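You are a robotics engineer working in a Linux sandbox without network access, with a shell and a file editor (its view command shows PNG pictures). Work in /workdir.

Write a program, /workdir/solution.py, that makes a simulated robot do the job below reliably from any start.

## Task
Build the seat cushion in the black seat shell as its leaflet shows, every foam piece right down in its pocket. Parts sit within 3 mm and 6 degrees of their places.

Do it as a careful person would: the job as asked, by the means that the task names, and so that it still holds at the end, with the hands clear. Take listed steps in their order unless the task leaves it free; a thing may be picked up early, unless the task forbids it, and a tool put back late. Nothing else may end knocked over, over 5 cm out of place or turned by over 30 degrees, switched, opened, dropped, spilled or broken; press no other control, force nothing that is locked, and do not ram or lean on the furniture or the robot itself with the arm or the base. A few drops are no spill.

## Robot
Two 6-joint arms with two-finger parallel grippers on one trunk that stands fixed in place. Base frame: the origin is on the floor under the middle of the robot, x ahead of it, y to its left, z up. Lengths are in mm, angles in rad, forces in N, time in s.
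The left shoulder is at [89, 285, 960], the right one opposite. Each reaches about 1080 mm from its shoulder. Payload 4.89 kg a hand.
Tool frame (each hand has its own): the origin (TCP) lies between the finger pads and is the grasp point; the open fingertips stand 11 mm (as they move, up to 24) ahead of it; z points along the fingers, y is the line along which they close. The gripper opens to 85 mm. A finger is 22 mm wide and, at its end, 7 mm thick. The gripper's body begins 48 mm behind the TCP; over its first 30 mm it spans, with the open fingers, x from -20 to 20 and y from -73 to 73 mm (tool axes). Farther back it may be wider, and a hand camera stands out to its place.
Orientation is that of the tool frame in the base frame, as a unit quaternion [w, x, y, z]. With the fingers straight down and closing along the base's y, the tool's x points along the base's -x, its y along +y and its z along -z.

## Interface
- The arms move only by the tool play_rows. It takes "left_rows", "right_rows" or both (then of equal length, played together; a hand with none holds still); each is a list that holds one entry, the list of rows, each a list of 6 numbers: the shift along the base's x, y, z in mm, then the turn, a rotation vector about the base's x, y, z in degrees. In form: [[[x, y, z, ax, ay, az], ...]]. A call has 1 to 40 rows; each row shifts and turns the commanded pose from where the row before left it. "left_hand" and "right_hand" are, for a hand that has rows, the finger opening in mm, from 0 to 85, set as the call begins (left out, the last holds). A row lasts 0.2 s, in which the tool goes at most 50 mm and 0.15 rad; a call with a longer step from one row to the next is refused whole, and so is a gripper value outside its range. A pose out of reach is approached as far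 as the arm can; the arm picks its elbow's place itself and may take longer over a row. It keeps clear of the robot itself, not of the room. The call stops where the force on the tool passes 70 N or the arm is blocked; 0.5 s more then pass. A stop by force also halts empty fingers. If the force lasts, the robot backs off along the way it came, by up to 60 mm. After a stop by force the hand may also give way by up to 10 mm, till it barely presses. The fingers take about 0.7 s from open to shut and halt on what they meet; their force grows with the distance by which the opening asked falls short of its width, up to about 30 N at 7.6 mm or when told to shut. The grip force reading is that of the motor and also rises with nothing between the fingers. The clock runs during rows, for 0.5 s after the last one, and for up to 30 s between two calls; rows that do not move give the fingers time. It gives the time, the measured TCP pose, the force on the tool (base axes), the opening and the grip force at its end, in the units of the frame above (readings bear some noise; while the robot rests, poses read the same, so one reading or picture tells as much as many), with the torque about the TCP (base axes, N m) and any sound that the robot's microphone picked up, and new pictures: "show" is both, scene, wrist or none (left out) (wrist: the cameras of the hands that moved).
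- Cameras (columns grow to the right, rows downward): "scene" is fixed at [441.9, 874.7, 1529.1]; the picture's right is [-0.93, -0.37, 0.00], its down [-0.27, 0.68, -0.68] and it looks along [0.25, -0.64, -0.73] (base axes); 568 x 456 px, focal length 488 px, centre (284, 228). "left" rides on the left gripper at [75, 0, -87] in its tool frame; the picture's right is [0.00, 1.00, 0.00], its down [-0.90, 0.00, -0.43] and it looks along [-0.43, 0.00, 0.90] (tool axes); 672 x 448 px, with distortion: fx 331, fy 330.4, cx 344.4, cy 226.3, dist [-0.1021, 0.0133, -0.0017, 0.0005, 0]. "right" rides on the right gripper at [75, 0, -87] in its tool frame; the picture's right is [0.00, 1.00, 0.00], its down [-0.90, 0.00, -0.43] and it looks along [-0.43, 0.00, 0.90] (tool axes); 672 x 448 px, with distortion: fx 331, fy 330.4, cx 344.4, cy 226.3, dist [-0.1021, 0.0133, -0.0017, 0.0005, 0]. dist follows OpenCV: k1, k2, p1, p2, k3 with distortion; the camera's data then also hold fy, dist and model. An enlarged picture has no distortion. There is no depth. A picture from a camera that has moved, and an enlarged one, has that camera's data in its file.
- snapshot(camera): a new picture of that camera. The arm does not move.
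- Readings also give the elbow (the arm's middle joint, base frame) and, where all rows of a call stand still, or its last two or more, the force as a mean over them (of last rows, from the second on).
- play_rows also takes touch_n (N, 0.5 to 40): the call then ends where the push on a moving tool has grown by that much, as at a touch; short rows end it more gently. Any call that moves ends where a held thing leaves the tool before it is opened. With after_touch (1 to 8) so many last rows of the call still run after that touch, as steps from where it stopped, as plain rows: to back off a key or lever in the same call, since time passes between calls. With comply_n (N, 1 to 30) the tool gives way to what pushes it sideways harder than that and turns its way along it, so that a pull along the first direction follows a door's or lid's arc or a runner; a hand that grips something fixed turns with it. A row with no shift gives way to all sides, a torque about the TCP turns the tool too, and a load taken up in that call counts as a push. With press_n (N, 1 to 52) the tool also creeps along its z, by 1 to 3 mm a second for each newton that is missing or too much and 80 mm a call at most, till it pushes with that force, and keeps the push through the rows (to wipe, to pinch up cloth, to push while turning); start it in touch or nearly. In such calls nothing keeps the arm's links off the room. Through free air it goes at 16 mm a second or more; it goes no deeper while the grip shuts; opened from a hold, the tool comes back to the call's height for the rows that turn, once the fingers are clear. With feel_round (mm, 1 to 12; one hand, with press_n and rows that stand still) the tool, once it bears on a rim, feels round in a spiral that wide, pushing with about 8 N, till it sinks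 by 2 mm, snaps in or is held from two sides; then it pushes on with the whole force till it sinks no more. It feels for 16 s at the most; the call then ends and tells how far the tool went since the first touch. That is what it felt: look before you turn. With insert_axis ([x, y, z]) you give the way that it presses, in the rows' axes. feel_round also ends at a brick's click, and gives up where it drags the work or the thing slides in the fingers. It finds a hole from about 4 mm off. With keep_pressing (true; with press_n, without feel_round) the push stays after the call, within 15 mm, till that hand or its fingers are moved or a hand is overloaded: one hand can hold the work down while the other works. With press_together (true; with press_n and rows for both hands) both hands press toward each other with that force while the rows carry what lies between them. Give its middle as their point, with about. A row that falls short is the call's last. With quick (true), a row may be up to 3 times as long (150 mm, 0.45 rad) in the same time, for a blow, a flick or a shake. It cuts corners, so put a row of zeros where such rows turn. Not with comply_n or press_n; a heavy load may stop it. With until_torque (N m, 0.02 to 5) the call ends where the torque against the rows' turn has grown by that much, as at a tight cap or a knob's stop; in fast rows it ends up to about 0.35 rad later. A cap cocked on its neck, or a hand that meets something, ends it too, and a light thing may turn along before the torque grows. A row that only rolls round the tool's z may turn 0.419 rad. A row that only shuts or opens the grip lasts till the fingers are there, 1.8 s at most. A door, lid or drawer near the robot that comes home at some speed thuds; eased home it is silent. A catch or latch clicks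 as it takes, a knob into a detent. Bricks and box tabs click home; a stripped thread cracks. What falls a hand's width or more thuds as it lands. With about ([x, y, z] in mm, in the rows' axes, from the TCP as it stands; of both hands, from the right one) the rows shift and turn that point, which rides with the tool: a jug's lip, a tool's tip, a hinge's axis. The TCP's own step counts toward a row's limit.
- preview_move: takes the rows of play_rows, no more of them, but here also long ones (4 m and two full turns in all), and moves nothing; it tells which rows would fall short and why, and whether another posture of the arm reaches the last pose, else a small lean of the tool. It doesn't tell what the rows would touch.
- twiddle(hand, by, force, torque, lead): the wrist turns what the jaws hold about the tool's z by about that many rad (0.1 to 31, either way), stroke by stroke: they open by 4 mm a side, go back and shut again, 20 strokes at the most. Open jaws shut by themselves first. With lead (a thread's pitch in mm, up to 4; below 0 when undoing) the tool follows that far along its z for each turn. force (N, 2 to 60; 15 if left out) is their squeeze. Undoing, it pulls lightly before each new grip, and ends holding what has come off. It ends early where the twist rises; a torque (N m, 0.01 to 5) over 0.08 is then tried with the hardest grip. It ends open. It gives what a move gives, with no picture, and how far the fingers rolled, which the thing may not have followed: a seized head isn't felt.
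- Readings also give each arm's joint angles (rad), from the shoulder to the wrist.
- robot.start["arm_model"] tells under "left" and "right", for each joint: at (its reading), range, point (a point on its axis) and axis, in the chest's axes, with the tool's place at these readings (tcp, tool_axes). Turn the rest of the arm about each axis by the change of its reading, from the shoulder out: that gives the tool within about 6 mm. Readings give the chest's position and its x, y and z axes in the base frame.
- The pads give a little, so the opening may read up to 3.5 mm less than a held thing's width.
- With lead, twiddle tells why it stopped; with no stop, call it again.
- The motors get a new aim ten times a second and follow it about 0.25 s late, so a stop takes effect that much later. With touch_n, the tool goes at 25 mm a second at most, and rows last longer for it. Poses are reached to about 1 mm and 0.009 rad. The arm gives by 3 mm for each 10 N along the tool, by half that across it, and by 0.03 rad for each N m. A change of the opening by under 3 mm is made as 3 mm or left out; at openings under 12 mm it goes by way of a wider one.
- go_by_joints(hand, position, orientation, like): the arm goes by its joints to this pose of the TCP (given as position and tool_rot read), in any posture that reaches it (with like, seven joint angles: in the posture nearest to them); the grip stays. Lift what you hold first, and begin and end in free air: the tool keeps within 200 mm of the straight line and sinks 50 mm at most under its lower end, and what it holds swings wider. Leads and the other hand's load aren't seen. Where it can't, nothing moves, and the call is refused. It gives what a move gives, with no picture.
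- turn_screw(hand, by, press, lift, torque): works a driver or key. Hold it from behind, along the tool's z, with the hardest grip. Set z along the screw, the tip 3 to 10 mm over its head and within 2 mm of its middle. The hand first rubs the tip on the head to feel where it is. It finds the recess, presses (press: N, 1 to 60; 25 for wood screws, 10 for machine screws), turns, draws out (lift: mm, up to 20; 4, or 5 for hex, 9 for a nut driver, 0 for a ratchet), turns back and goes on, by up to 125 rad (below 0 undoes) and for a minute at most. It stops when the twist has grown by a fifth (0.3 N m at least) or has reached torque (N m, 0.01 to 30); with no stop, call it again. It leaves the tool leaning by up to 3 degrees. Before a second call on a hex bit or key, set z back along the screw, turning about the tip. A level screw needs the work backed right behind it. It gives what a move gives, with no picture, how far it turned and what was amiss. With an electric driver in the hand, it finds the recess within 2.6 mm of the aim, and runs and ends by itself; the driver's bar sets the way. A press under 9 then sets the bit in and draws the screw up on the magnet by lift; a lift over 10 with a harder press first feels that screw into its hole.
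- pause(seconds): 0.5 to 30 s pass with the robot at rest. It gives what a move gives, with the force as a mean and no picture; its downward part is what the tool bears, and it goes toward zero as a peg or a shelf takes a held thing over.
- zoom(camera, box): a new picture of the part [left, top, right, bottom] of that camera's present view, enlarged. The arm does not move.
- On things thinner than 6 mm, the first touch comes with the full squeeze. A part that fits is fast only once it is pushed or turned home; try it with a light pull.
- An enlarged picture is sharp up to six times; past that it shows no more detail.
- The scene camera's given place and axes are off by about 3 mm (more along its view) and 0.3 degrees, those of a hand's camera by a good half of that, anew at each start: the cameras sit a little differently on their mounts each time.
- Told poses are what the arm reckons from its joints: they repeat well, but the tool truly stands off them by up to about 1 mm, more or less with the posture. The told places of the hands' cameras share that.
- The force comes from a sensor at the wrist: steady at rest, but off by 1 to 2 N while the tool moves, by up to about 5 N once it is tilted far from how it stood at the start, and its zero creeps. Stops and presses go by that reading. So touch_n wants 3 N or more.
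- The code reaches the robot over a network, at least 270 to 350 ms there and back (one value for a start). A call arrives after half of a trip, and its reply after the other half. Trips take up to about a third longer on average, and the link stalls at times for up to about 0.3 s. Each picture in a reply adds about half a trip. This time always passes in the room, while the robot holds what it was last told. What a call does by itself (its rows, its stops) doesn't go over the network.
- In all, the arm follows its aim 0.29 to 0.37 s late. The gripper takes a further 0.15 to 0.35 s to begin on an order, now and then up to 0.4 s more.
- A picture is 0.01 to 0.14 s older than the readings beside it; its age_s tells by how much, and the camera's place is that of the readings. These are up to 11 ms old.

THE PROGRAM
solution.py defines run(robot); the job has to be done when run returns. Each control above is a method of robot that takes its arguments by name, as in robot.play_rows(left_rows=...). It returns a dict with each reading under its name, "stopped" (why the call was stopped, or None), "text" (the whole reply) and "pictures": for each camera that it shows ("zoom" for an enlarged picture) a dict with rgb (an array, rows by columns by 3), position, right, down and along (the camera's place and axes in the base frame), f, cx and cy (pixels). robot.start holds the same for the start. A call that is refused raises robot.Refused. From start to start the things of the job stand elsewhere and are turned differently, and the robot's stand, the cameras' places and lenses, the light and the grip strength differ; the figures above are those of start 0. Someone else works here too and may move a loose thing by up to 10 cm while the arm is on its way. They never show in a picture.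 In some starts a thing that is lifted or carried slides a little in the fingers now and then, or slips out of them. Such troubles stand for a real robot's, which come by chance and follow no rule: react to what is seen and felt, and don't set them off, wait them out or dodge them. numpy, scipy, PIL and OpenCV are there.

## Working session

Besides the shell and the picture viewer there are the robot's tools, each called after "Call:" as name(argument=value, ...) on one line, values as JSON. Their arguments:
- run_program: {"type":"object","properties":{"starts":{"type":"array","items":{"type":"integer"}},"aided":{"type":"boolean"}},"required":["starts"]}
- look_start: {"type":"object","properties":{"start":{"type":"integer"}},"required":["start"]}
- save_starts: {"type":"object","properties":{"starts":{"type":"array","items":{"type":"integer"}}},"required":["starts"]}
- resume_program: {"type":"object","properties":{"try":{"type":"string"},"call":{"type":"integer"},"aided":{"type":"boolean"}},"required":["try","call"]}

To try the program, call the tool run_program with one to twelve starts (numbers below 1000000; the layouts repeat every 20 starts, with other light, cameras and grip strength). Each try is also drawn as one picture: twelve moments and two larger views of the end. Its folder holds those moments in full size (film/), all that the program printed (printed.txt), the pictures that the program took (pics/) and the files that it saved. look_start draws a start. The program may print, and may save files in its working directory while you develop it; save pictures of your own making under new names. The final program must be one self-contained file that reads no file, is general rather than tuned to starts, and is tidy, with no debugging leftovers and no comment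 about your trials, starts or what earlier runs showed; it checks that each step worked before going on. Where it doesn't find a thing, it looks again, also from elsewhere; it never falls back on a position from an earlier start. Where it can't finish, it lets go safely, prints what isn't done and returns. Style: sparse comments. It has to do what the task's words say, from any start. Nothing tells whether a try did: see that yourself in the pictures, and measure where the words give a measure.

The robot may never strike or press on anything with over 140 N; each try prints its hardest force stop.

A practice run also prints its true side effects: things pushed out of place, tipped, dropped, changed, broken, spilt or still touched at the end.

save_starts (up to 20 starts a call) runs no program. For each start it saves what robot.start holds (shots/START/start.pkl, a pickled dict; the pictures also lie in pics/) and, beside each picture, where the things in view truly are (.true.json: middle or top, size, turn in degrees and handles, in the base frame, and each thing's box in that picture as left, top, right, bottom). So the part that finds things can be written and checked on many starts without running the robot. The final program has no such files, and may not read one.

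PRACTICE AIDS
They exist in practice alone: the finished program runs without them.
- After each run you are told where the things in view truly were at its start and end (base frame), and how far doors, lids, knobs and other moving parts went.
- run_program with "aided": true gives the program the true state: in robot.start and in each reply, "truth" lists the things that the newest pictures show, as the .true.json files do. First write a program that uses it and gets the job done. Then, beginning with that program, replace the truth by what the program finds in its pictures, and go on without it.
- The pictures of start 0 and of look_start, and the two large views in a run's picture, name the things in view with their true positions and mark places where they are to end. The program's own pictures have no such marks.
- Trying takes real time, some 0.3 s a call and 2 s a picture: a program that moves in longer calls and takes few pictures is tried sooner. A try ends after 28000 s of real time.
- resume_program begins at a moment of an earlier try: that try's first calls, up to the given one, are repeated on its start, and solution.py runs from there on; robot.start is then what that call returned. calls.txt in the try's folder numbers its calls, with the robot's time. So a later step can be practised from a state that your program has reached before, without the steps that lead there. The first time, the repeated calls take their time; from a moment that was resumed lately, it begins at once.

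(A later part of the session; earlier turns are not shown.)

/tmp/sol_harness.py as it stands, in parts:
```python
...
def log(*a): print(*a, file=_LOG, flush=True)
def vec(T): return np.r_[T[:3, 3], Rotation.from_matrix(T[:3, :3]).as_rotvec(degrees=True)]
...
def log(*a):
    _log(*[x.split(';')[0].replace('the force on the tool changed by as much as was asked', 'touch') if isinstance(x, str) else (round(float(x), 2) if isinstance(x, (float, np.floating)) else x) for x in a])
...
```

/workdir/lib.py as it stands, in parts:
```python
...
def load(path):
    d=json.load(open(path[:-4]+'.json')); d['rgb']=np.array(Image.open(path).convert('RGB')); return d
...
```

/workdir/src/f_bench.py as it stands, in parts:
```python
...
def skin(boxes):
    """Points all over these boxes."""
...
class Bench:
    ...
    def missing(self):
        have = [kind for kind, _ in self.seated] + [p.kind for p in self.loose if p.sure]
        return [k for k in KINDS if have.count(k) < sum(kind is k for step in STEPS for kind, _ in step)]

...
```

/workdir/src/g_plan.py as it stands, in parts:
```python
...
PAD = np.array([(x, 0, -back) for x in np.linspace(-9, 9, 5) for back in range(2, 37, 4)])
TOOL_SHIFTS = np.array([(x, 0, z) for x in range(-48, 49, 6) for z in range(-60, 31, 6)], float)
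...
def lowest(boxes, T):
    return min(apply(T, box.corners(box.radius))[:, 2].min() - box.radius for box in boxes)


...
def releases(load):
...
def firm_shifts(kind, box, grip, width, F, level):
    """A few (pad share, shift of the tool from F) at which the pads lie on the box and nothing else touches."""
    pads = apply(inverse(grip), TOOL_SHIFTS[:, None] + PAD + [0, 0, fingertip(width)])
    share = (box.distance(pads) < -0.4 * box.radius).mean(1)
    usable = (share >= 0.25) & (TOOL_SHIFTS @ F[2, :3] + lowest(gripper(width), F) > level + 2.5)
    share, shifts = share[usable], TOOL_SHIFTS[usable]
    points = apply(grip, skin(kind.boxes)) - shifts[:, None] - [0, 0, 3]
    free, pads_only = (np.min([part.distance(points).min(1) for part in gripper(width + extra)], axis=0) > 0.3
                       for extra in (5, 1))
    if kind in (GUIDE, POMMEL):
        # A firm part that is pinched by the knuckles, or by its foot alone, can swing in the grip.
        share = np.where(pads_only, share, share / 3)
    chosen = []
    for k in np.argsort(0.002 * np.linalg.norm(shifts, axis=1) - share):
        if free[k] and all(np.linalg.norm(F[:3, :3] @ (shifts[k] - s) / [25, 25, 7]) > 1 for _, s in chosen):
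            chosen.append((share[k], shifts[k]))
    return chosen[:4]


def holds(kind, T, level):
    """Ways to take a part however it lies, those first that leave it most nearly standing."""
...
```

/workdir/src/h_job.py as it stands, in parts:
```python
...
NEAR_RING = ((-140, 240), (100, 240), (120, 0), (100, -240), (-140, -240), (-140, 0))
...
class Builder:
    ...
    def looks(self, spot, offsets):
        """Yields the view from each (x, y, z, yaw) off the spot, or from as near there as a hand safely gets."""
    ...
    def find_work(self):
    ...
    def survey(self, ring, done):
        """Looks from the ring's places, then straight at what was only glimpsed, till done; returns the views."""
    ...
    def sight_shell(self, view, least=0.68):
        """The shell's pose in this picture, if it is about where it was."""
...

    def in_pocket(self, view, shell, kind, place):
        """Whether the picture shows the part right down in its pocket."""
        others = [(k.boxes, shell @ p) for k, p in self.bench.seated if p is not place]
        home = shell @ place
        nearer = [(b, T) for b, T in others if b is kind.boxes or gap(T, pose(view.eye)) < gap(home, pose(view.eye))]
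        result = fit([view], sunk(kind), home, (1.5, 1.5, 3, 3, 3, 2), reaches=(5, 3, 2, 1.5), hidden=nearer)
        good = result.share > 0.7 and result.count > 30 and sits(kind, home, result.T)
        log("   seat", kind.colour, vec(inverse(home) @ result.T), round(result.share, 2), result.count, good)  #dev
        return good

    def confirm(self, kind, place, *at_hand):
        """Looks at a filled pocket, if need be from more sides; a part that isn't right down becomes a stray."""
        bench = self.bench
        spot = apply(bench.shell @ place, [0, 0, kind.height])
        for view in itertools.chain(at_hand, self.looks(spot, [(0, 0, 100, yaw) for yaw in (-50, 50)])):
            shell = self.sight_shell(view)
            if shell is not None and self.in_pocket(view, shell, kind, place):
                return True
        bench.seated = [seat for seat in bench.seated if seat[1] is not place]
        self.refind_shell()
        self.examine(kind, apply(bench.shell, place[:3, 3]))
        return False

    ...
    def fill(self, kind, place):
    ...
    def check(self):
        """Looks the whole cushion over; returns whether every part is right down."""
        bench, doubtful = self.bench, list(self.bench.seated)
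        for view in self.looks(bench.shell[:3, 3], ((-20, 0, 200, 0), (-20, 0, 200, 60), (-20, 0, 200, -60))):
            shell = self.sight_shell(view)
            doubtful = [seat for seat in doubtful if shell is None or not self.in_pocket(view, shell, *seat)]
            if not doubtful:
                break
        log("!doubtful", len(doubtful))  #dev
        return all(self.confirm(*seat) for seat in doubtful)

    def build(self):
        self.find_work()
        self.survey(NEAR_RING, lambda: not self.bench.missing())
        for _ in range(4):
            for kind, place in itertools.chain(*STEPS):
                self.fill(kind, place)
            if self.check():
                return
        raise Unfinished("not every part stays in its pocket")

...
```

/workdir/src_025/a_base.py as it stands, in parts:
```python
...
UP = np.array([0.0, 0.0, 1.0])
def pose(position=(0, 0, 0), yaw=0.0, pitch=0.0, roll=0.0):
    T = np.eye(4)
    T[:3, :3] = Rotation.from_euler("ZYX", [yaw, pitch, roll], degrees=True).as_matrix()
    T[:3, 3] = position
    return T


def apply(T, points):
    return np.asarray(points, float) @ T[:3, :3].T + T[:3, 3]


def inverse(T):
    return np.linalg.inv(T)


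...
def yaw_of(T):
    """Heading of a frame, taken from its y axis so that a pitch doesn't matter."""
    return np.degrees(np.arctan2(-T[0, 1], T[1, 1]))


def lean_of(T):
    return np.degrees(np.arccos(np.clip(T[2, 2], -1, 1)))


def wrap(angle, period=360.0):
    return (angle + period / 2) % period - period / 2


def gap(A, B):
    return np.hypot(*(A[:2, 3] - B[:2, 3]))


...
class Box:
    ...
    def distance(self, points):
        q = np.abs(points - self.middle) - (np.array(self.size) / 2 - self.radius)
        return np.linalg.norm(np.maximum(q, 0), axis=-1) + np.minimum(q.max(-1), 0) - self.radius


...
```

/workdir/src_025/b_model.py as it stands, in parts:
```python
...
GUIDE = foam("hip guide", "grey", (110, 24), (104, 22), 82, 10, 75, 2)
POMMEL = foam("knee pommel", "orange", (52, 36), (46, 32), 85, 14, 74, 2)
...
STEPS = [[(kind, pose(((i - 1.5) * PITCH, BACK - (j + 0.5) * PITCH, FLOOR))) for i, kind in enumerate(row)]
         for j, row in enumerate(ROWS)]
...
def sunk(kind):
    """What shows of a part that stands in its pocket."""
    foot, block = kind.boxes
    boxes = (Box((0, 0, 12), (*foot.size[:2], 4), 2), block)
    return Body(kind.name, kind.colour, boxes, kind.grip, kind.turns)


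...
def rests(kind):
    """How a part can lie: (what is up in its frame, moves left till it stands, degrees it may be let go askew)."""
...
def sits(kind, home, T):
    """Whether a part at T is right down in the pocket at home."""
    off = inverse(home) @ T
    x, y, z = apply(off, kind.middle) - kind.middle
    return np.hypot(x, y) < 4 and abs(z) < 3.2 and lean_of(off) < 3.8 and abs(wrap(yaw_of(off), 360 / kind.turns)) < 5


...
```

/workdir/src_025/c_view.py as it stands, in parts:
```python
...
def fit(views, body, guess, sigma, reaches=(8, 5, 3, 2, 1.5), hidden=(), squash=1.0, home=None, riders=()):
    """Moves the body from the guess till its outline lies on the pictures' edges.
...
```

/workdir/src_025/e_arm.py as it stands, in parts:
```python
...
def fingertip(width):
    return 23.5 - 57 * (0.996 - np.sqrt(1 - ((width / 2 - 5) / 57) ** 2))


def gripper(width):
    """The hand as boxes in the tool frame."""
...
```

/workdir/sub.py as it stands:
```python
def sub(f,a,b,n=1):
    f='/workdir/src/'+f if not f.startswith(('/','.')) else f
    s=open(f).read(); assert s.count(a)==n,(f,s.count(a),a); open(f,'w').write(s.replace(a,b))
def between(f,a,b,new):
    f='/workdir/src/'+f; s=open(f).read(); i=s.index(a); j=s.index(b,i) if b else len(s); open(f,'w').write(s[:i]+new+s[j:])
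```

```bash
cd /workdir; sed -n 112,123p runs/028_start357/log.txt | cut -c1-170; cat > tq.py <<'EOF'
from lib import *
up,mv,_=rests(GUIDE)[2]
T=np.eye(4); T[:3,:3]=Rotation.align_vectors([UP],[up])[0].as_matrix(); T[:3,3]=[0,0,-lowest(GUIDE.boxes,T)]
H=holds(GUIDE,T,0)
for h in H:
    if h.moves==0:
        pads=apply(inverse(h.load.grip),PAD+[0,0,fingertip(h.load.width)])
        r=releases(h.load)[0]
        print('  ',round(h.cost,2),h.aim.round(),h.load.width,'tcp in part',apply(inverse(h.load.grip),[0,0,0]).round(),'foot dist',GUIDE.boxes[0].distance(pads).min().round(1),'release',r.aim.round())
EOF
python tq.py; cat picat.py
```

```text
   shut 82.0 31.2
  pic left 331.5 observe [493.16 435.66 881.81 -60.    30.  ]
   stopped: stopped in row 29 (left hand): touch [493.6  436.6  774.6  -60.22  30.35] 82.0 [-0.2  0.  -1.1]
   set down 4.6 [493.16 435.66 770.   -60.    30.  ] True
!examine grey [500.   432.   794.59]
  pic left 348.9 observe [510.   552.   939.59   0.     0.  ]
  pic left 351.9 observe [560.   432.   939.59   0.     0.  ]
  pic left 355.0 observe [510.   312.   939.59   0.     0.  ]
  pic left 358.1 observe [440.   432.   939.59   0.     0.  ]
   shell [ 0.37 -0.62  0.64  0.11 -0.14  0.02] 0.85 246 [0.2  0.3  0.31]
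   lying grey [493.34 423.53 805.83] [ 530.37  446.19  794.46  113.19   29.26 -109.09] lean 92.09 0.8 441 0.93
!rescue grey lean 92.96 ('left', array([496.99, 427.65, 836.31,  29.05,  30.  ]), 0, 22, np.float64(52.000000000000085))
   1.72 [ -68.   -0.   90. -180.  -60.] 22 tcp in part [38. -0. 66.] foot dist 29.6 release [-32.  -0.  81.   0.  23.]
   1.86 [ -71.   -0.   50. -180.  -60.] 22 tcp in part [-2. -0. 71.] foot dist 34.1 release [ 8. -0. 79.  0. 23.]
   1.86 [ -69.   -0.   28. -180.  -60.] 22 tcp in part [-24.  -0.  71.] foot dist 33.8 release [29. -0. 75.  0. 23.]
   1.92 [ -72.   -0.   72. -180.  -60.] 22 tcp in part [20. -0. 71.] foot dist 34.3 release [-13.  -0.  83.   0.  23.]
   2.16 [ -65.   -0.   90. -180.  -50.] 22 tcp in part [37. -0. 64.] foot dist 27.8 release [-32.  -0.  78.   0.  33.]
   2.42 [ -73.   -0.   81. -180.  -50.] 22 tcp in part [29. -0. 72.] foot dist 35.9 release [-22.  -0.  85.   0.  33.]
   2.69 [ -75.   -0.   51. -180.  -50.] 22 tcp in part [-1. -0. 75.] foot dist 39.1 release [ 8. -0. 83.  0. 33.]
   2.69 [ -74.   -0.   42. -180.  -50.] 22 tcp in part [-10.  -0.  75.] foot dist 38.8 release [16. -0. 81.  0. 33.]
   3.06 [-46.   0.  97.   0.  40.] 22 tcp in part [43.  0. 44.] foot dist 9.4 release [ 41.  -0.  60.   0. -43.]
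   3.06 [-72.   0.  90.   0.  40.] 22 tcp in part [38.  0. 70.] foot dist 35.8 release [ 32.  -0.  85.   0. -43.]
   3.16 [-62.   0.  90.   0.  30.] 22 tcp in part [37.  0. 60.] foot dist 28.3 release [ 33.  -0.  75.   0. -53.]
   3.52 [-71.   0.  99.   0.  40.] 22 tcp in part [47.  0. 69.] foot dist 34.7 release [ 40.  -0.  85.   0. -43.]
   3.62 [-38.   0.  97.   0.  30.] 22 tcp in part [43.  0. 36.] foot dist 4.2 release [ 42.  -0.  52.   0. -53.]
   3.68 [ -46.   -0.   97. -180.  -40.] 22 tcp in part [43. -0. 44.] foot dist 9.4 release [-38.  -0.  74.   0.  33.]
   3.68 [ -72.   -0.   90. -180.  -40.] 22 tcp in part [38. -0. 70.] foot dist 35.8 release [-25.  -0.  97.   0.  33.]
   3.79 [-79.   0.  53.   0.  40.] 22 tcp in part [ 1.  0. 79.] foot dist 45.3 release [ -6.  -0.  88.   0. -43.]
   3.89 [-78.   0.  81.   0.  30.] 22 tcp in part [29.  0. 76.] foot dist 44.4 release [ 22.  -0.  89.   0. -53.]
   4.02 [-73.   0.  97.   0.  30.] 22 tcp in part [45.  0. 71.] foot dist 39.1 release [ 39.  -0.  87.   0. -53.]
   4.15 [ -71.   -0.   99. -180.  -40.] 22 tcp in part [47. -0. 69.] foot dist 34.7 release [-33.  -0.  99.   0.  33.]
   4.21 [-48.   0.  89.   0.  20.] 22 tcp in part [36.  0. 46.] foot dist 16.9 release [ 31.  -0.  74.   0. -53.]
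   4.41 [ -79.   -0.   53. -180.  -40.] 22 tcp in part [ 1. -0. 79.] foot dist 45.3 release [14. -0. 93.  0. 33.]
   4.48 [-72.   0.  87.   0.  20.] 22 tcp in part [35.  0. 71.] foot dist 41.6 release [ 21.  -0.  96.   0. -53.]
   4.56 [ -18.   -0.   88. -180.  -50.] 24 tcp in part [34. -0. 17.] foot dist -7.0 release [-37.   0.  32.   0.  33.]
   4.66 [ -25.   -0.  107. -180.  -60.] 24 tcp in part [53. -0. 23.] foot dist -6.8 release [-55.   0.  41.   0.  23.]
   4.69 [ -19.   -0.   97. -180.  -50.] 24 tcp in part [42. -0. 17.] foot dist -7.0 release [-45.   0.  33.   0.  33.]
   4.75 [-69.   0.  95.   0.  20.] 22 tcp in part [42.  0. 67.] foot dist 37.7 release [ 30.  -0.  95.   0. -53.]
   4.81 [-44.   0.  97.   0.  20.] 22 tcp in part [44.  0. 42.] foot dist 13.0 release [ 39.  -0.  72.   0. -53.]
   4.96 [ -20.   -0.  105. -180.  -50.] 24 tcp in part [51. -0. 17.] foot dist -6.6 release [-53.   0.  35.   0.  33.]
   5.01 [ -10.    0.   98. -180.  -60.] 24 tcp in part [43. -0.  8.] foot dist -6.5 release [-51.   0.  40.   0.  13.]
   5.12 [-16.   0.  94.   0.  40.] 24 tcp in part [40.  0. 14.] foot dist -6.5 release [ 43.  -0.  30.   0. -43.]
   5.19 [-17.   0.  86.   0.  40.] 24 tcp in part [31.  0. 15.] foot dist -6.5 release [ 34.  -0.  30.   0. -43.]
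   5.26 [-16.   0. 103.   0.  40.] 24 tcp in part [48.  0. 13.] foot dist -6.5 release [ 51.  -0.  31.   0. -43.]
   5.56 [-12.   0. 101.   0.  30.] 24 tcp in part [46.  0. 10.] foot dist -6.3 release [ 50.  -0.  27.   0. -53.]
   5.66 [-15.   0. 111.   0.  40.] 24 tcp in part [56.  0. 12.] foot dist -6.5 release [ 60.  -0.  31.   0. -43.]
   5.75 [ -16.   -0.   94. -180.  -40.] 24 tcp in part [40. -0. 14.] foot dist -6.5 release [-45.   0.  45.   0.  33.]
   5.81 [ -17.   -0.   86. -180.  -40.] 24 tcp in part [31. -0. 15.] foot dist -6.5 release [-37.   0.  43.   0.  33.]
   5.88 [ -16.   -0.  103. -180.  -40.] 24 tcp in part [48. -0. 13.] foot dist -6.5 release [-53.   0.  47.   0.  33.]
   6.28 [ -15.   -0.  111. -180.  -40.] 24 tcp in part [56. -0. 12.] foot dist -6.5 release [-62.   0.  49.   0.  33.]
   6.48 [-10.   0.  99.   0.  20.] 24 tcp in part [44.  0.  8.] foot dist -6.9 release [ 51.  -0.  41.   0. -53.]
   6.49 [-15.   0.  92.   0.  30.] 24 tcp in part [38.  0. 13.] foot dist -7.0 release [ 41.  -0.  28.   0. -53.]
   6.58 [-10.   0. 109.   0.  30.] 24 tcp in part [54.  0.  7.] foot dist -6.8 release [ 61.  -0.  44.   0. -43.]
   7.01 [ -6.   0. 107.   0.  20.] 24 tcp in part [51.  0.  4.] foot dist -6.6 release [ 59.  -0.  39.   0. -53.]
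   7.07 [-9.  0. 82.  0. 30.] 24 tcp in part [27.  0.  7.] foot dist -7.0 release [ 35.  -0.  34.   0. -43.]
   7.57 [-10.   0.  80.   0.  20.] 24 tcp in part [25.  0.  8.] foot dist -6.9 release [ 33.  -0.  34.   0. -53.]
   7.59 [-13.   0.  72.   0.  20.] 24 tcp in part [17.  0. 12.] foot dist -6.8 release [ 25.  -0.  36.   0. -53.]
from lib import *
import sys
def at(run,t): return min(records(run),key=lambda r:abs(r['t']-t))['file']
if __name__=='__main__': print(' '.join(at(sys.argv[1],float(t)) for t in sys.argv[2:]))
```

```bash
cd /workdir; python - <<'EOF'
from sub import *
between('g_plan.py','    share, shifts = share[usable], TOOL_SHIFTS[usable]\n','    chosen = []\n','''    share, shifts, pads = share[usable], TOOL_SHIFTS[usable], pads[usable]
    points = apply(grip, skin(kind.boxes)) - shifts[:, None] - [0, 0, 3]
    free, unpinched = (np.min([part.distance(points).min(1) for part in gripper(width + extra)], axis=0) > 0.3
                       for extra in (5, 1))
    if kind in (GUIDE, POMMEL):
        # A firm part that is caught by the knuckles or by its foot can swing in the grip.
        share = np.where(unpinched & (kind.boxes[0].distance(pads).min(1) > 12), share, share / 3)
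''')
sub('b_model.py','''    return np.hypot(x, y) < 4 and abs(z) < 3.2 and lean_of(off) < 3.8 and abs(wrap(yaw_of(off), 360 / kind.turns)) < 5
''','''    level = lean_of(off) < 3.8 and abs(off[2, 0]) * kind.boxes[0].size[0] < 4
    return level and np.hypot(x, y) < 4 and abs(z) < 3.2 and abs(wrap(yaw_of(off), 360 / kind.turns)) < 5
''')
between('h_job.py','    def in_pocket(','        bench.seated = [seat for seat','''    def verdict(self, view, shell, kind, place):
        """1 if the picture shows the part right down in its pocket, -1 if it shows it askew, else 0."""
        if shell is None:
            return 0
        others = [(k.boxes, shell @ p) for k, p in self.bench.seated if p is not place]
        home = shell @ place
        nearer = [(b, T) for b, T in others if b is kind.boxes or gap(T, pose(view.eye)) < gap(home, pose(view.eye))]
        result = fit([view], sunk(kind), home, (1.5, 1.5, 3, 3, 3, 2), reaches=(5, 3, 2, 1.5), hidden=nearer)
        log("   seat", kind.colour, vec(inverse(home) @ result.T), round(result.share, 2), result.count, result.share > 0.7 and result.count > 30 and sits(kind, home, result.T))  #dev
        if result.share <= 0.7 or result.count <= 30:
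            return 0
        return 1 if sits(kind, home, result.T) else -1

    def confirm(self, kind, place, *at_hand):
        """Looks at a filled pocket, if need be from more sides; a part that isn't right down becomes a stray."""
        bench, votes = self.bench, 0
        spot = apply(bench.shell @ place, [0, 0, kind.height])
        for view in itertools.chain(at_hand, self.looks(spot, [(0, 0, 100, yaw) for yaw in (-50, 50)])):
            votes += self.verdict(view, self.sight_shell(view), kind, place)
            if votes > 0:
                return True
''')
between('h_job.py','        bench, doubtful = self.bench, list(self.bench.seated)\n','    def build(self):','''        bench, doubtful = self.bench, [(seat, 0) for seat in self.bench.seated]
        for view in self.looks(bench.shell[:3, 3], ((-20, 0, 200, 0), (-20, 0, 200, 60), (-20, 0, 200, -60))):
            shell = self.sight_shell(view)
            counted = [(seat, votes + self.verdict(view, shell, *seat)) for seat, votes in doubtful]
            doubtful = [(seat, votes) for seat, votes in counted if votes <= 0]
            if not doubtful:
                break
        log("!doubtful", len(doubtful))  #dev
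        return all(self.confirm(*seat) for seat, _ in doubtful)

''')
EOF
grep -n in_pocket src/*.py; python tq.py | head -24
cat > h4.py <<'EOF'
def _build(self):
    self.find_work(); self.survey(NEAR_RING, lambda: not self.bench.missing())
    seq = list(itertools.chain(*STEPS))
    for _ in range(4):
        for k in SUBSET: self.fill(*seq[k])
        if self.check(): return
Builder.build = _build
P_CELL, P_TALL, P_ASKEW, SUBSET = 0.0, 1.0, 0.6, (0, 3, 4, 7, 12, 13, 14)
EOF
./build.sh "harness.py h4.py"
```

```text
   1.72 [ -68.   -0.   90. -180.  -60.] 22 tcp in part [38. -0. 66.] foot dist 29.6 release [-32.  -0.  81.   0.  23.]
   1.86 [ -71.   -0.   50. -180.  -60.] 22 tcp in part [-2. -0. 71.] foot dist 34.1 release [ 8. -0. 79.  0. 23.]
   1.86 [ -69.   -0.   28. -180.  -60.] 22 tcp in part [-24.  -0.  71.] foot dist 33.8 release [29. -0. 75.  0. 23.]
   1.92 [ -72.   -0.   72. -180.  -60.] 22 tcp in part [20. -0. 71.] foot dist 34.3 release [-13.  -0.  83.   0.  23.]
   2.16 [ -65.   -0.   90. -180.  -50.] 22 tcp in part [37. -0. 64.] foot dist 27.8 release [-32.  -0.  78.   0.  33.]
   2.42 [ -73.   -0.   81. -180.  -50.] 22 tcp in part [29. -0. 72.] foot dist 35.9 release [-22.  -0.  85.   0.  33.]
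   2.69 [ -75.   -0.   51. -180.  -50.] 22 tcp in part [-1. -0. 75.] foot dist 39.1 release [ 8. -0. 83.  0. 33.]
   2.69 [ -74.   -0.   42. -180.  -50.] 22 tcp in part [-10.  -0.  75.] foot dist 38.8 release [16. -0. 81.  0. 33.]
   3.06 [-72.   0.  90.   0.  40.] 22 tcp in part [38.  0. 70.] foot dist 35.8 release [ 32.  -0.  85.   0. -43.]
   3.16 [-62.   0.  90.   0.  30.] 22 tcp in part [37.  0. 60.] foot dist 28.3 release [ 33.  -0.  75.   0. -53.]
   3.19 [-54.   0.  97.   0.  40.] 22 tcp in part [44.  0. 52.] foot dist 17.8 release [ 41.  -0.  68.   0. -43.]
   3.68 [ -72.   -0.   90. -180.  -40.] 22 tcp in part [38. -0. 70.] foot dist 35.8 release [-25.  -0.  97.   0.  33.]
   3.79 [-79.   0.  53.   0.  40.] 22 tcp in part [ 1.  0. 79.] foot dist 45.3 release [ -6.  -0.  88.   0. -43.]
   3.79 [-81.   0.  83.   0.  40.] 22 tcp in part [31.  0. 79.] foot dist 45.4 release [ 23.  -0.  93.   0. -43.]
   3.81 [ -54.   -0.   97. -180.  -40.] 22 tcp in part [44. -0. 52.] foot dist 17.8 release [-37.  -0.  82.   0.  33.]
   3.82 [-46.   0.  99.   0.  30.] 22 tcp in part [46.  0. 44.] foot dist 12.3 release [ 44.  -0.  61.   0. -53.]
   3.89 [-78.   0.  81.   0.  30.] 22 tcp in part [29.  0. 76.] foot dist 44.4 release [ 22.  -0.  89.   0. -53.]
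   4.02 [-73.   0.  97.   0.  30.] 22 tcp in part [45.  0. 71.] foot dist 39.1 release [ 39.  -0.  87.   0. -53.]
   4.21 [-48.   0.  89.   0.  20.] 22 tcp in part [36.  0. 46.] foot dist 16.9 release [ 31.  -0.  74.   0. -53.]
   4.41 [ -79.   -0.   53. -180.  -40.] 22 tcp in part [ 1. -0. 79.] foot dist 45.3 release [14. -0. 93.  0. 33.]
   4.41 [ -81.   -0.   83. -180.  -40.] 22 tcp in part [31. -0. 79.] foot dist 45.4 release [-15.  -0. 104.   0.  33.]
   4.48 [-72.   0.  87.   0.  20.] 22 tcp in part [35.  0. 71.] foot dist 41.6 release [ 21.  -0.  96.   0. -53.]
   4.75 [-69.   0.  95.   0.  20.] 22 tcp in part [42.  0. 67.] foot dist 37.7 release [ 30.  -0.  95.   0. -53.]
   4.81 [-44.   0.  97.   0.  20.] 22 tcp in part [44.  0. 42.] foot dist 13.0 release [ 39.  -0.  72.   0. -53.]
1926 solution.py
```

Call:
run_program(starts=[353,357,361,362], aided=true)

```text
start 353: the program ran to its end; ended at 767 s after 222 calls; force stops 0; side effects: none; picture: runs/029_start353/film.png
truly, at the start (base frame, mm): black seat shell middle [535.0, 208.0, 748.0], turned 167.0 degrees; green foam cell middle [410.0, 449.0, 768.0], turned -128.0 degrees; blue foam cell middle [694.0, 556.0, 765.0], turned -143.0 degrees; green foam cell middle [408.0, -160.0, 768.0], turned -77.0 degrees; green foam cell middle [511.0, 553.0, 768.0], turned -131.0 degrees; green foam cell middle [526.0, -9.0, 768.0], turned -73.0 degrees; yellow foam cell middle [506.0, 452.0, 762.0], turned -96.0 degrees; blue foam cell middle [640.0, 417.0, 765.0], turned -20.0 degrees; green foam cell middle [802.0, -66.0, 768.0], turned -108.0 degrees; blue foam cell middle [398.0, 555.0, 765.0], turned 131.0 degrees; yellow foam cell middle [502.0, -154.0, 762.0],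 turned 132.0 degrees; yellow foam cell middle [606.0, 497.0, 762.0], turned -88.0 degrees; blue foam cell middle [599.0, 596.0, 765.0], turned -21.0 degrees; grey hip guide middle [425.0, -72.0, 781.0], turned -88.0 degrees; grey hip guide middle [609.0, -162.0, 781.0], turned -91.0 degrees; orange knee pommel middle [676.0, -91.0, 782.0], turned -80.0 degrees
truly, at the end (base frame, mm): black seat shell middle [535.0, 208.0, 748.0], turned 167.0 degrees; green foam cell middle [410.0, 449.0, 768.0], turned -128.0 degrees; blue foam cell middle [694.0, 556.0, 765.0], turned -143.0 degrees; green foam cell middle [408.0, -160.0, 768.0], turned -77.0 degrees; green foam cell middle [445.0, 206.0, 774.0], turned -103.0 degrees; green foam cell middle [615.0, 168.0, 774.0], turned -103.0 degrees; yellow foam cell middle [506.0, 452.0, 762.0], turned -96.0 degrees; blue foam cell middle [603.0, 111.0, 771.0], turned -13.0 degrees; green foam cell middle [802.0, -66.0, 768.0], turned -108.0 degrees; blue foam cell middle [398.0, 555.0, 765.0], turned 131.0 degrees; yellow foam cell middle [502.0, -154.0, 762.0], turned 132.0 degrees; yellow foam cell middle [606.0, 497.0, 762.0], turned -88.0 degrees; blue foam cell middle [433.0, 150.0, 771.0], turned -13.0 degrees; grey hip guide middle [652.0, 130.0, 787.0], turned -13.0 degrees; grey hip guide middle [396.0, 188.0, 787.0], turned -13.0 degrees; orange knee pommel middle [555.0, 293.0, 788.0], turned 167.0 degrees
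A hip guide has left the fingers; looking for it.
A knee pommel has left the fingers; looking for it.

start 357: the program ran to its end; ended at 673 s after 204 calls; force stops 0; side effects: none; picture: runs/029_start357/film.png
truly, at the start (base frame, mm): black seat shell middle [629.0, 260.0, 748.0], turned -90.0 degrees; green foam cell middle [465.0, 405.0, 768.0], turned -170.0 degrees; blue foam cell middle [653.0, 519.0, 765.0], turned 91.0 degrees; green foam cell middle [695.0, 48.0, 768.0], turned -71.0 degrees; green foam cell middle [530.0, 625.0, 768.0], turned 18.0 degrees; green foam cell middle [813.0, 287.0, 768.0], turned -160.0 degrees; yellow foam cell middle [786.0, 461.0, 762.0], turned -158.0 degrees; blue foam cell middle [689.0, 635.0, 765.0], turned -24.0 degrees; green foam cell middle [685.0, -42.0, 768.0], turned 94.0 degrees; blue foam cell middle [550.0, 527.0, 765.0], turned -162.0 degrees; yellow foam cell middle [606.0, 59.0, 762.0], turned -115.0 degrees; yellow foam cell middle [823.0, 376.0, 762.0], turned -15.0 degrees; blue foam cell middle [815.0, 589.0, 765.0], turned 22.0 degrees; grey hip guide middle [601.0, -83.0, 781.0], turned -32.0 degrees; grey hip guide middle [805.0, -129.0, 781.0], turned 96.0 degrees; orange knee pommel middle [494.0, -30.0, 782.0], turned -49.0 degrees
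truly, at the end (base frame, mm): black seat shell middle [629.0, 260.0, 748.0], turned -90.0 degrees; green foam cell middle [465.0, 405.0, 768.0], turned -170.0 degrees; blue foam cell middle [708.0, 347.0, 771.0], turned 90.0 degrees; green foam cell middle [650.0, 347.0, 774.0], turned -90.0 degrees; green foam cell middle [530.0, 625.0, 768.0], turned 18.0 degrees; green foam cell middle [650.0, 173.0, 774.0], turned -180.0 degrees; yellow foam cell middle [786.0, 461.0, 762.0], turned -158.0 degrees; blue foam cell middle [689.0, 635.0, 765.0], turned -24.0 degrees; green foam cell middle [685.0, -42.0, 768.0], turned 94.0 degrees; blue foam cell middle [708.0, 173.0, 771.0], turned -180.0 degrees; yellow foam cell middle [603.0, 59.0, 762.0], turned -113.0 degrees; yellow foam cell middle [823.0, 376.0, 762.0], turned -15.0 degrees; blue foam cell middle [815.0, 589.0, 765.0], turned 22.0 degrees; grey hip guide middle [679.0, 391.0, 787.0], turned -90.0 degrees; grey hip guide middle [679.0, 129.0, 787.0], turned -90.0 degrees; orange knee pommel middle [541.0, 260.0, 788.0], turned -90.0 degrees
A hip guide has left the fingers; looking for it.
A hip guide has left the fingers; looking for it.
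A knee pommel has left the fingers; looking for it.

start 361: the program ran to its end; ended at 721 s after 221 calls; force stops 0; side effects: none; picture: runs/029_start361/film.png
truly, at the start (base frame, mm): black seat shell middle [579.0, 160.0, 748.0], turned -90.0 degrees; green foam cell middle [555.0, 376.0, 768.0], turned 83.0 degrees; blue foam cell middle [562.0, 451.0, 765.0], turned -86.0 degrees; green foam cell middle [664.0, -146.0, 768.0], turned -102.0 degrees; green foam cell middle [644.0, 426.0, 768.0], turned 107.0 degrees; green foam cell middle [660.0, -44.0, 768.0], turned 158.0 degrees; yellow foam cell middle [461.0, 423.0, 762.0], turned 38.0 degrees; blue foam cell middle [466.0, 537.0, 765.0], turned -44.0 degrees; green foam cell middle [778.0, 74.0, 768.0], turned -155.0 degrees; blue foam cell middle [565.0, 546.0, 765.0], turned -161.0 degrees; yellow foam cell middle [768.0, -38.0, 762.0], turned -29.0 degrees; yellow foam cell middle [769.0, 207.0, 762.0], turned -6.0 degrees; blue foam cell middle [735.0, 528.0, 765.0], turned -18.0 degrees; grey hip guide middle [417.0, 90.0, 781.0], turned 14.0 degrees; grey hip guide middle [542.0, -115.0, 781.0], turned -86.0 degrees; orange knee pommel middle [867.0, -199.0, 782.0], turned 0.0 degrees
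truly, at the end (base frame, mm): black seat shell middle [579.0, 160.0, 748.0], turned -90.0 degrees; green foam cell middle [600.0, 73.0, 774.0], turned 90.0 degrees; blue foam cell middle [658.0, 247.0, 771.0], turned -90.0 degrees; green foam cell middle [664.0, -146.0, 768.0], turned -102.0 degrees; green foam cell middle [596.0, 526.0, 768.0], turned 180.0 degrees; green foam cell middle [600.0, 247.0, 774.0], turned 180.0 degrees; yellow foam cell middle [461.0, 423.0, 762.0], turned 38.0 degrees; blue foam cell middle [466.0, 537.0, 765.0], turned -44.0 degrees; green foam cell middle [778.0, 74.0, 768.0], turned -155.0 degrees; blue foam cell middle [658.0, 73.0, 771.0], turned 180.0 degrees; yellow foam cell middle [768.0, -38.0, 762.0], turned -29.0 degrees; yellow foam cell middle [769.0, 207.0, 762.0], turned -6.0 degrees; blue foam cell middle [735.0, 528.0, 765.0], turned -18.0 degrees; grey hip guide middle [629.0, 28.0, 787.0], turned 90.0 degrees; grey hip guide middle [629.0, 291.0, 787.0], turned -90.0 degrees; orange knee pommel middle [492.0, 160.0, 788.0], turned 90.0 degrees
A hip guide has left the fingers; looking for it.

start 362: the program ran to its end; ended at 741 s after 229 calls; force stops 0; side effects: none; picture: runs/029_start362/film.png
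truly, at the start (base frame, mm): black seat shell middle [579.0, 160.0, 748.0], turned -90.0 degrees; green foam cell middle [509.0, 356.0, 768.0], turned -80.0 degrees; blue foam cell middle [502.0, 547.0, 765.0], turned 104.0 degrees; green foam cell middle [703.0, -81.0, 768.0], turned 95.0 degrees; green foam cell middle [550.0, 444.0, 768.0], turned 54.0 degrees; green foam cell middle [419.0, 148.0, 768.0], turned -82.0 degrees; yellow foam cell middle [597.0, 361.0, 762.0], turned 7.0 degrees; blue foam cell middle [748.0, 127.0, 765.0], turned -113.0 degrees; green foam cell middle [601.0, -87.0, 768.0], turned -81.0 degrees; blue foam cell middle [448.0, 445.0, 765.0], turned -151.0 degrees; yellow foam cell middle [462.0, -39.0, 762.0], turned -174.0 degrees; yellow foam cell middle [714.0, 511.0, 762.0], turned 27.0 degrees; blue foam cell middle [730.0, 410.0, 765.0], turned -13.0 degrees; grey hip guide middle [516.0, -178.0, 781.0], turned -33.0 degrees; grey hip guide middle [839.0, -112.0, 781.0], turned -167.0 degrees; orange knee pommel middle [706.0, -158.0, 782.0], turned -150.0 degrees
truly, at the end (base frame, mm): black seat shell middle [579.0, 160.0, 748.0], turned -90.0 degrees; green foam cell middle [600.0, 73.0, 774.0], turned -90.0 degrees; blue foam cell middle [502.0, 547.0, 765.0], turned 104.0 degrees; green foam cell middle [703.0, -81.0, 768.0], turned 95.0 degrees; green foam cell middle [550.0, 444.0, 768.0], turned 54.0 degrees; green foam cell middle [419.0, 148.0, 768.0], turned -82.0 degrees; yellow foam cell middle [597.0, 361.0, 762.0], turned 7.0 degrees; blue foam cell middle [658.0, 73.0, 771.0], turned -90.0 degrees; green foam cell middle [600.0, 247.0, 774.0], turned -90.0 degrees; blue foam cell middle [658.0,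 247.0, 771.0], turned 180.0 degrees; yellow foam cell middle [462.0, -39.0, 762.0], turned -174.0 degrees; yellow foam cell middle [714.0, 511.0, 762.0], turned 27.0 degrees; blue foam cell middle [730.0, 410.0, 765.0], turned -13.0 degrees; grey hip guide middle [629.0, 291.0, 787.0], turned -90.0 degrees; grey hip guide middle [629.0, 28.0, 787.0], turned 90.0 degrees; orange knee pommel middle [491.0, 160.0, 788.0], turned 90.0 degrees
A knee pommel has left the fingers; looking for it.
```

```bash
cd /workdir; for r in runs/029*; do echo $r; grep -E "FAULT|!rescue|!drag|shut|set down|DROP|TROUBLE|doubtful|seat grey" $r/log.txt | grep -v "  pic" | awk '/FAULT/{f=1} f' | sed -E 's/array|np.float64//g; s/ +/ /g' | cut -c1-110; done
```

```text
runs/029_start353
!FAULT askew grey
 seat grey [14.9 0.07 4.29 -0.06 -8.57 0.16] 0.99 110 False
 seat grey [ 4.92 0.38 2.59 -0.5 -3.39 1.22] 0.39 42 False
 seat grey [ 7.77 0.41 -3.75 -0.71 -4.88 0.02] 0.78 90 False
!rescue grey lean 6.77 ('left', ([645.12, 92.07, 822.23, 76.96, 0. ]), 0, 22, (52.27589123724148))
 shut 22.0 23.9
 set down -1.36 [500.68 -12. 807.56 0. 6.75] False
 shut 22.0 23.6
 seat grey [ 0.02 -0.06 -1.21 0.05 -0.52 0.21] 1.0 109 True
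 shut 22.0 23.8
!FAULT drop grey 0.76 0
DROPPED hip guide [433.77 129.39 923.5 57.99 0. ]
!rescue grey lean 90.99 ('left', ([542.63, -57.68, 757.83, -13.93, 30. ]), 1, 82, 85)
 shut 82.0 23.5
 set down 5.3 [420. 13.9 784.9 0. -60. ] True
!rescue grey lean 90.99 ('left', ([400.26, 13.57, 757.83, -3.99, -60. ]), 1, 82, 85)
 shut 82.0 23.1
 set down 0.82 [548. -26.1 805.68 0. 30. ] True
!rescue grey lean 92.96 ('left', ([555.12, -51.96, 830.21, 89.49, 30. ]), 0, 22, (52.00000000000013))
 shut 22.0 24.1
 set down -7.4 [496.81 18. 815.2 0. -52.96] False
 shut 22.0 23.7
 seat grey [ 0.13 -0.15 -1.4 -0.17 -0.93 0.38] 1.0 114 True
 shut 32.0 24.3
!FAULT drop orange 0.89 0
DROPPED knee pommel [567.69 253.36 921.29 -0.43 0. ]
!rescue orange lean 92.69 ('right', ([499.59, 223.06, 796.34, -12.29, 30. ]), 0, 32, (62.149837901255665))
 shut 32.0 23.4
 set down -3.4 [457.26 -12. 808. 0. -57.19] False
 shut 32.0 23.9
 seat grey [-0.33 1.8 -1.11 1.47 0.2 0.37] 0.91 40 True
 seat grey [-0.06 -0.07 -0.32 -0.09 -0.11 0.26] 0.39 23 False
 seat grey [-0.57 -0.78 -0.27 -0.78 0.16 0.2 ] 0.79 58 True
!doubtful 0
runs/029_start357
!FAULT drop grey 0.86 0
DROPPED hip guide [669.86 322.8 923.12 8.27 -0. ]
!rescue grey lean 91.07 ('left', ([640.74, 245.79, 775.15, 2.58, 40. ]), 1, 82, 85)
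 shut 82.0 31.8
 set down -3.05 [667.6 497.9 832.45 0. -50.07] True
!rescue grey lean 92.96 ('left', ([662.03, 470.19, 829.53, -89.94, -50. ]), 0, 22, (52.00000000000012))
 shut 22.0 31.4
 set down 1.29 [527.79 492. 818.11 0. 32.96] False
 shut 22.0 31.3
 seat grey [ 0.02 -0.39 -2.17 -0.26 0.38 -0.34] 0.99 112 True
 shut 22.0 31.6
!FAULT drop grey 0.97 0
DROPPED hip guide [676.4 138.34 923.89 0.2 0. ]
!rescue grey lean 104.83 ('left', ([661.19, 54.79, 762.77, 18.45, 40. ]), 1, 82, 85)
 shut 84.8 31.7
 set down -1.28 [503.26 87.9 828.58 0. -50.51] True
!rescue grey lean 92.96 ('left', ([496.69, 62.51, 829.71, 74.81, 30. ]), 0, 22, (52.000000000000085))
 shut 22.0 32.3
 set down 4.8 [522.81 182. 814.7 0. -52.96] False
 shut 22.0 31.3
 seat grey [-0.16 -0.27 -1.13 -0.22 0.51 -0.18] 1.0 110 True
 shut 32.0 31.7
!FAULT askew orange
DROPPED knee pommel [509. 68.3 920.8 -63.6 0.22]
 shut 32.0 31.2
 seat grey [ 1.46 1.95 -1.53 1.7 -1.01 -0.29] 0.85 44 True
 seat grey [ 0.47 -0.38 -0.33 -0.59 0.09 -0.09] 0.81 43 True
!doubtful 0
runs/029_start361
!FAULT drop grey 0.95 0
DROPPED hip guide [631.39 298.93 924.61 0.15 0. ]
!rescue grey lean 90.99 None
!drag None
!rescue green lean 0.0 ('left', ([646.24, 434.19, 780.59, -78.57, 0. ]), 0, 36, (66.00000000000009))
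 shut 25.4 30.4
 set down 2.11 [596. 526. 780.59 0. 0. ] False
!rescue grey lean 90.99 None
!drag ['left', ([618.48, 359.51, 786.83, 0. , 0. ]), ([20. , 34.64, 0. ])]
!rescue grey lean 90.99 ('left', ([655.86, 395.57, 759.1 , -3.51, 40. ]), 1, 82, 85)
 shut 81.9 29.4
 set down -1.95 [452.97 320.1 777.95 0. -50. ] True
!rescue grey lean 92.96 ('left', ([447.82, 347.95, 830.33, 89.96, -50. ]), 0, 22, (52.00000000000005))
 shut 21.8 30.1
 set down -0.91 [573.79 406. 818.91 0. 32.96] False
 shut 21.8 30.1
 seat grey [ 0.33 -0.17 -0.8 -0.06 -0.11 -0.26] 1.0 113 True
 shut 21.8 29.7
!FAULT askew grey
 seat grey [-0.09 -0.24 -0.81 0.01 0.21 0.11] 0.98 98 True
 shut 32.0 29.9
!FAULT askew orange
!rescue orange lean 103.98 ('right', ([441.97, 164.14, 778.24, -2.47, 0. ]), 1, 46, (76.17954398614918))
 shut 47.2 29.7
 set down -0.43 [554.48 -83.12 769.33 -30. -11.97] True
!rescue orange lean 92.01 ('left', ([546.67, -78.88, 767.98, -31.75, 30. ]), 0, 46, (76.00000000000004))
 shut 46.0 29.8
 set down -0.66 [444.31 90.8 791.06 30. -56.51] False
 shut 32.0 29.7
 seat grey [ 1.11 0.54 0.04 0.58 -0.31 -0.46] 0.87 48 True
 seat grey [ 0.16 -0.96 0.26 -0.69 0.06 -0.1 ] 0.87 46 True
!doubtful 0
runs/029_start362
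!FAULT askew grey
 seat grey [-10.14 -0.52 3.58 -0.11 6.58 0.28] 1.0 113 False
 seat grey [-8.57 -2.27 2.39 -0.6 4.87 0.96] 0.92 106 False
 seat grey [-11.2 -1.08 4.51 -0.61 6.86 0.52] 0.72 86 False
!rescue grey lean 6.2 ('left', ([641.59, 289.64, 821.98, 0.19, 0. ]), 0, 22, (52.18383171663295))
 shut 22.0 34.3
 set down -0.16 [476.66 360. 813.16 0. 6.2 ] False
 shut 22.0 35.0
 seat grey [ 0.07 -0.26 -1.27 -0.12 0.56 -0.16] 1.0 111 True
 shut 22.0 34.9
!FAULT askew grey
 seat grey [-0. -0. 0. -0. -0. 0.] 0.0 0 False
 seat grey [ 0. 0. 0. 0. -0. -0.] 0.0 0 False
 seat grey [ 2.45 -3.58 0.25 -2.12 -1.54 -1.08] 0.0 0 False
!rescue grey lean 104.26 None
!drag ['left', ([622.73, -30.04, 795.04, 0. , 0. ]), ([-35. , -60.62, 0. ])]
!rescue grey lean 90.99 ('left', ([615.23, -66.71, 757.93, 0.17, 30. ]), 1, 82, 85)
 shut 82.5 34.6
 set down -0.3 [ 529.25 -160.55 785. 30. -60. ] True
!rescue grey lean 92.96 ('right', ([ 527.33, -172.44, 837.51, 119.92, 20. ]), 0, 22, (52.000000000000114))
 shut 22.0 35.1
 set down -0.09 [791.68 5.92 812.89 -60. -52.96] False
 shut 22.0 34.8
 seat grey [-0.07 -0.41 -0.8 -0.23 0.47 0.05] 1.0 114 True
 shut 31.9 34.7
!FAULT drop orange 0.83 0
DROPPED knee pommel [516.25 123.07 921.78 -69.36 0. ]
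!rescue orange lean 0.06 ('right', ([521. , 114.71, 822.89, -68.98, 0. ]), 0, 32, (62.02720449397762))
 shut 31.9 34.4
 set down -1.29 [572.01 -90. 806.89 0. -0.03] False
 shut 31.9 35.0
 seat grey [ 1.56 0.2 -1.16 0.81 -0.34 -1. ] 0.85 47 True
 seat grey [ 0.68 -0.94 0.15 -0.82 -0.16 0.04] 0.84 48 True
!doubtful 0
```

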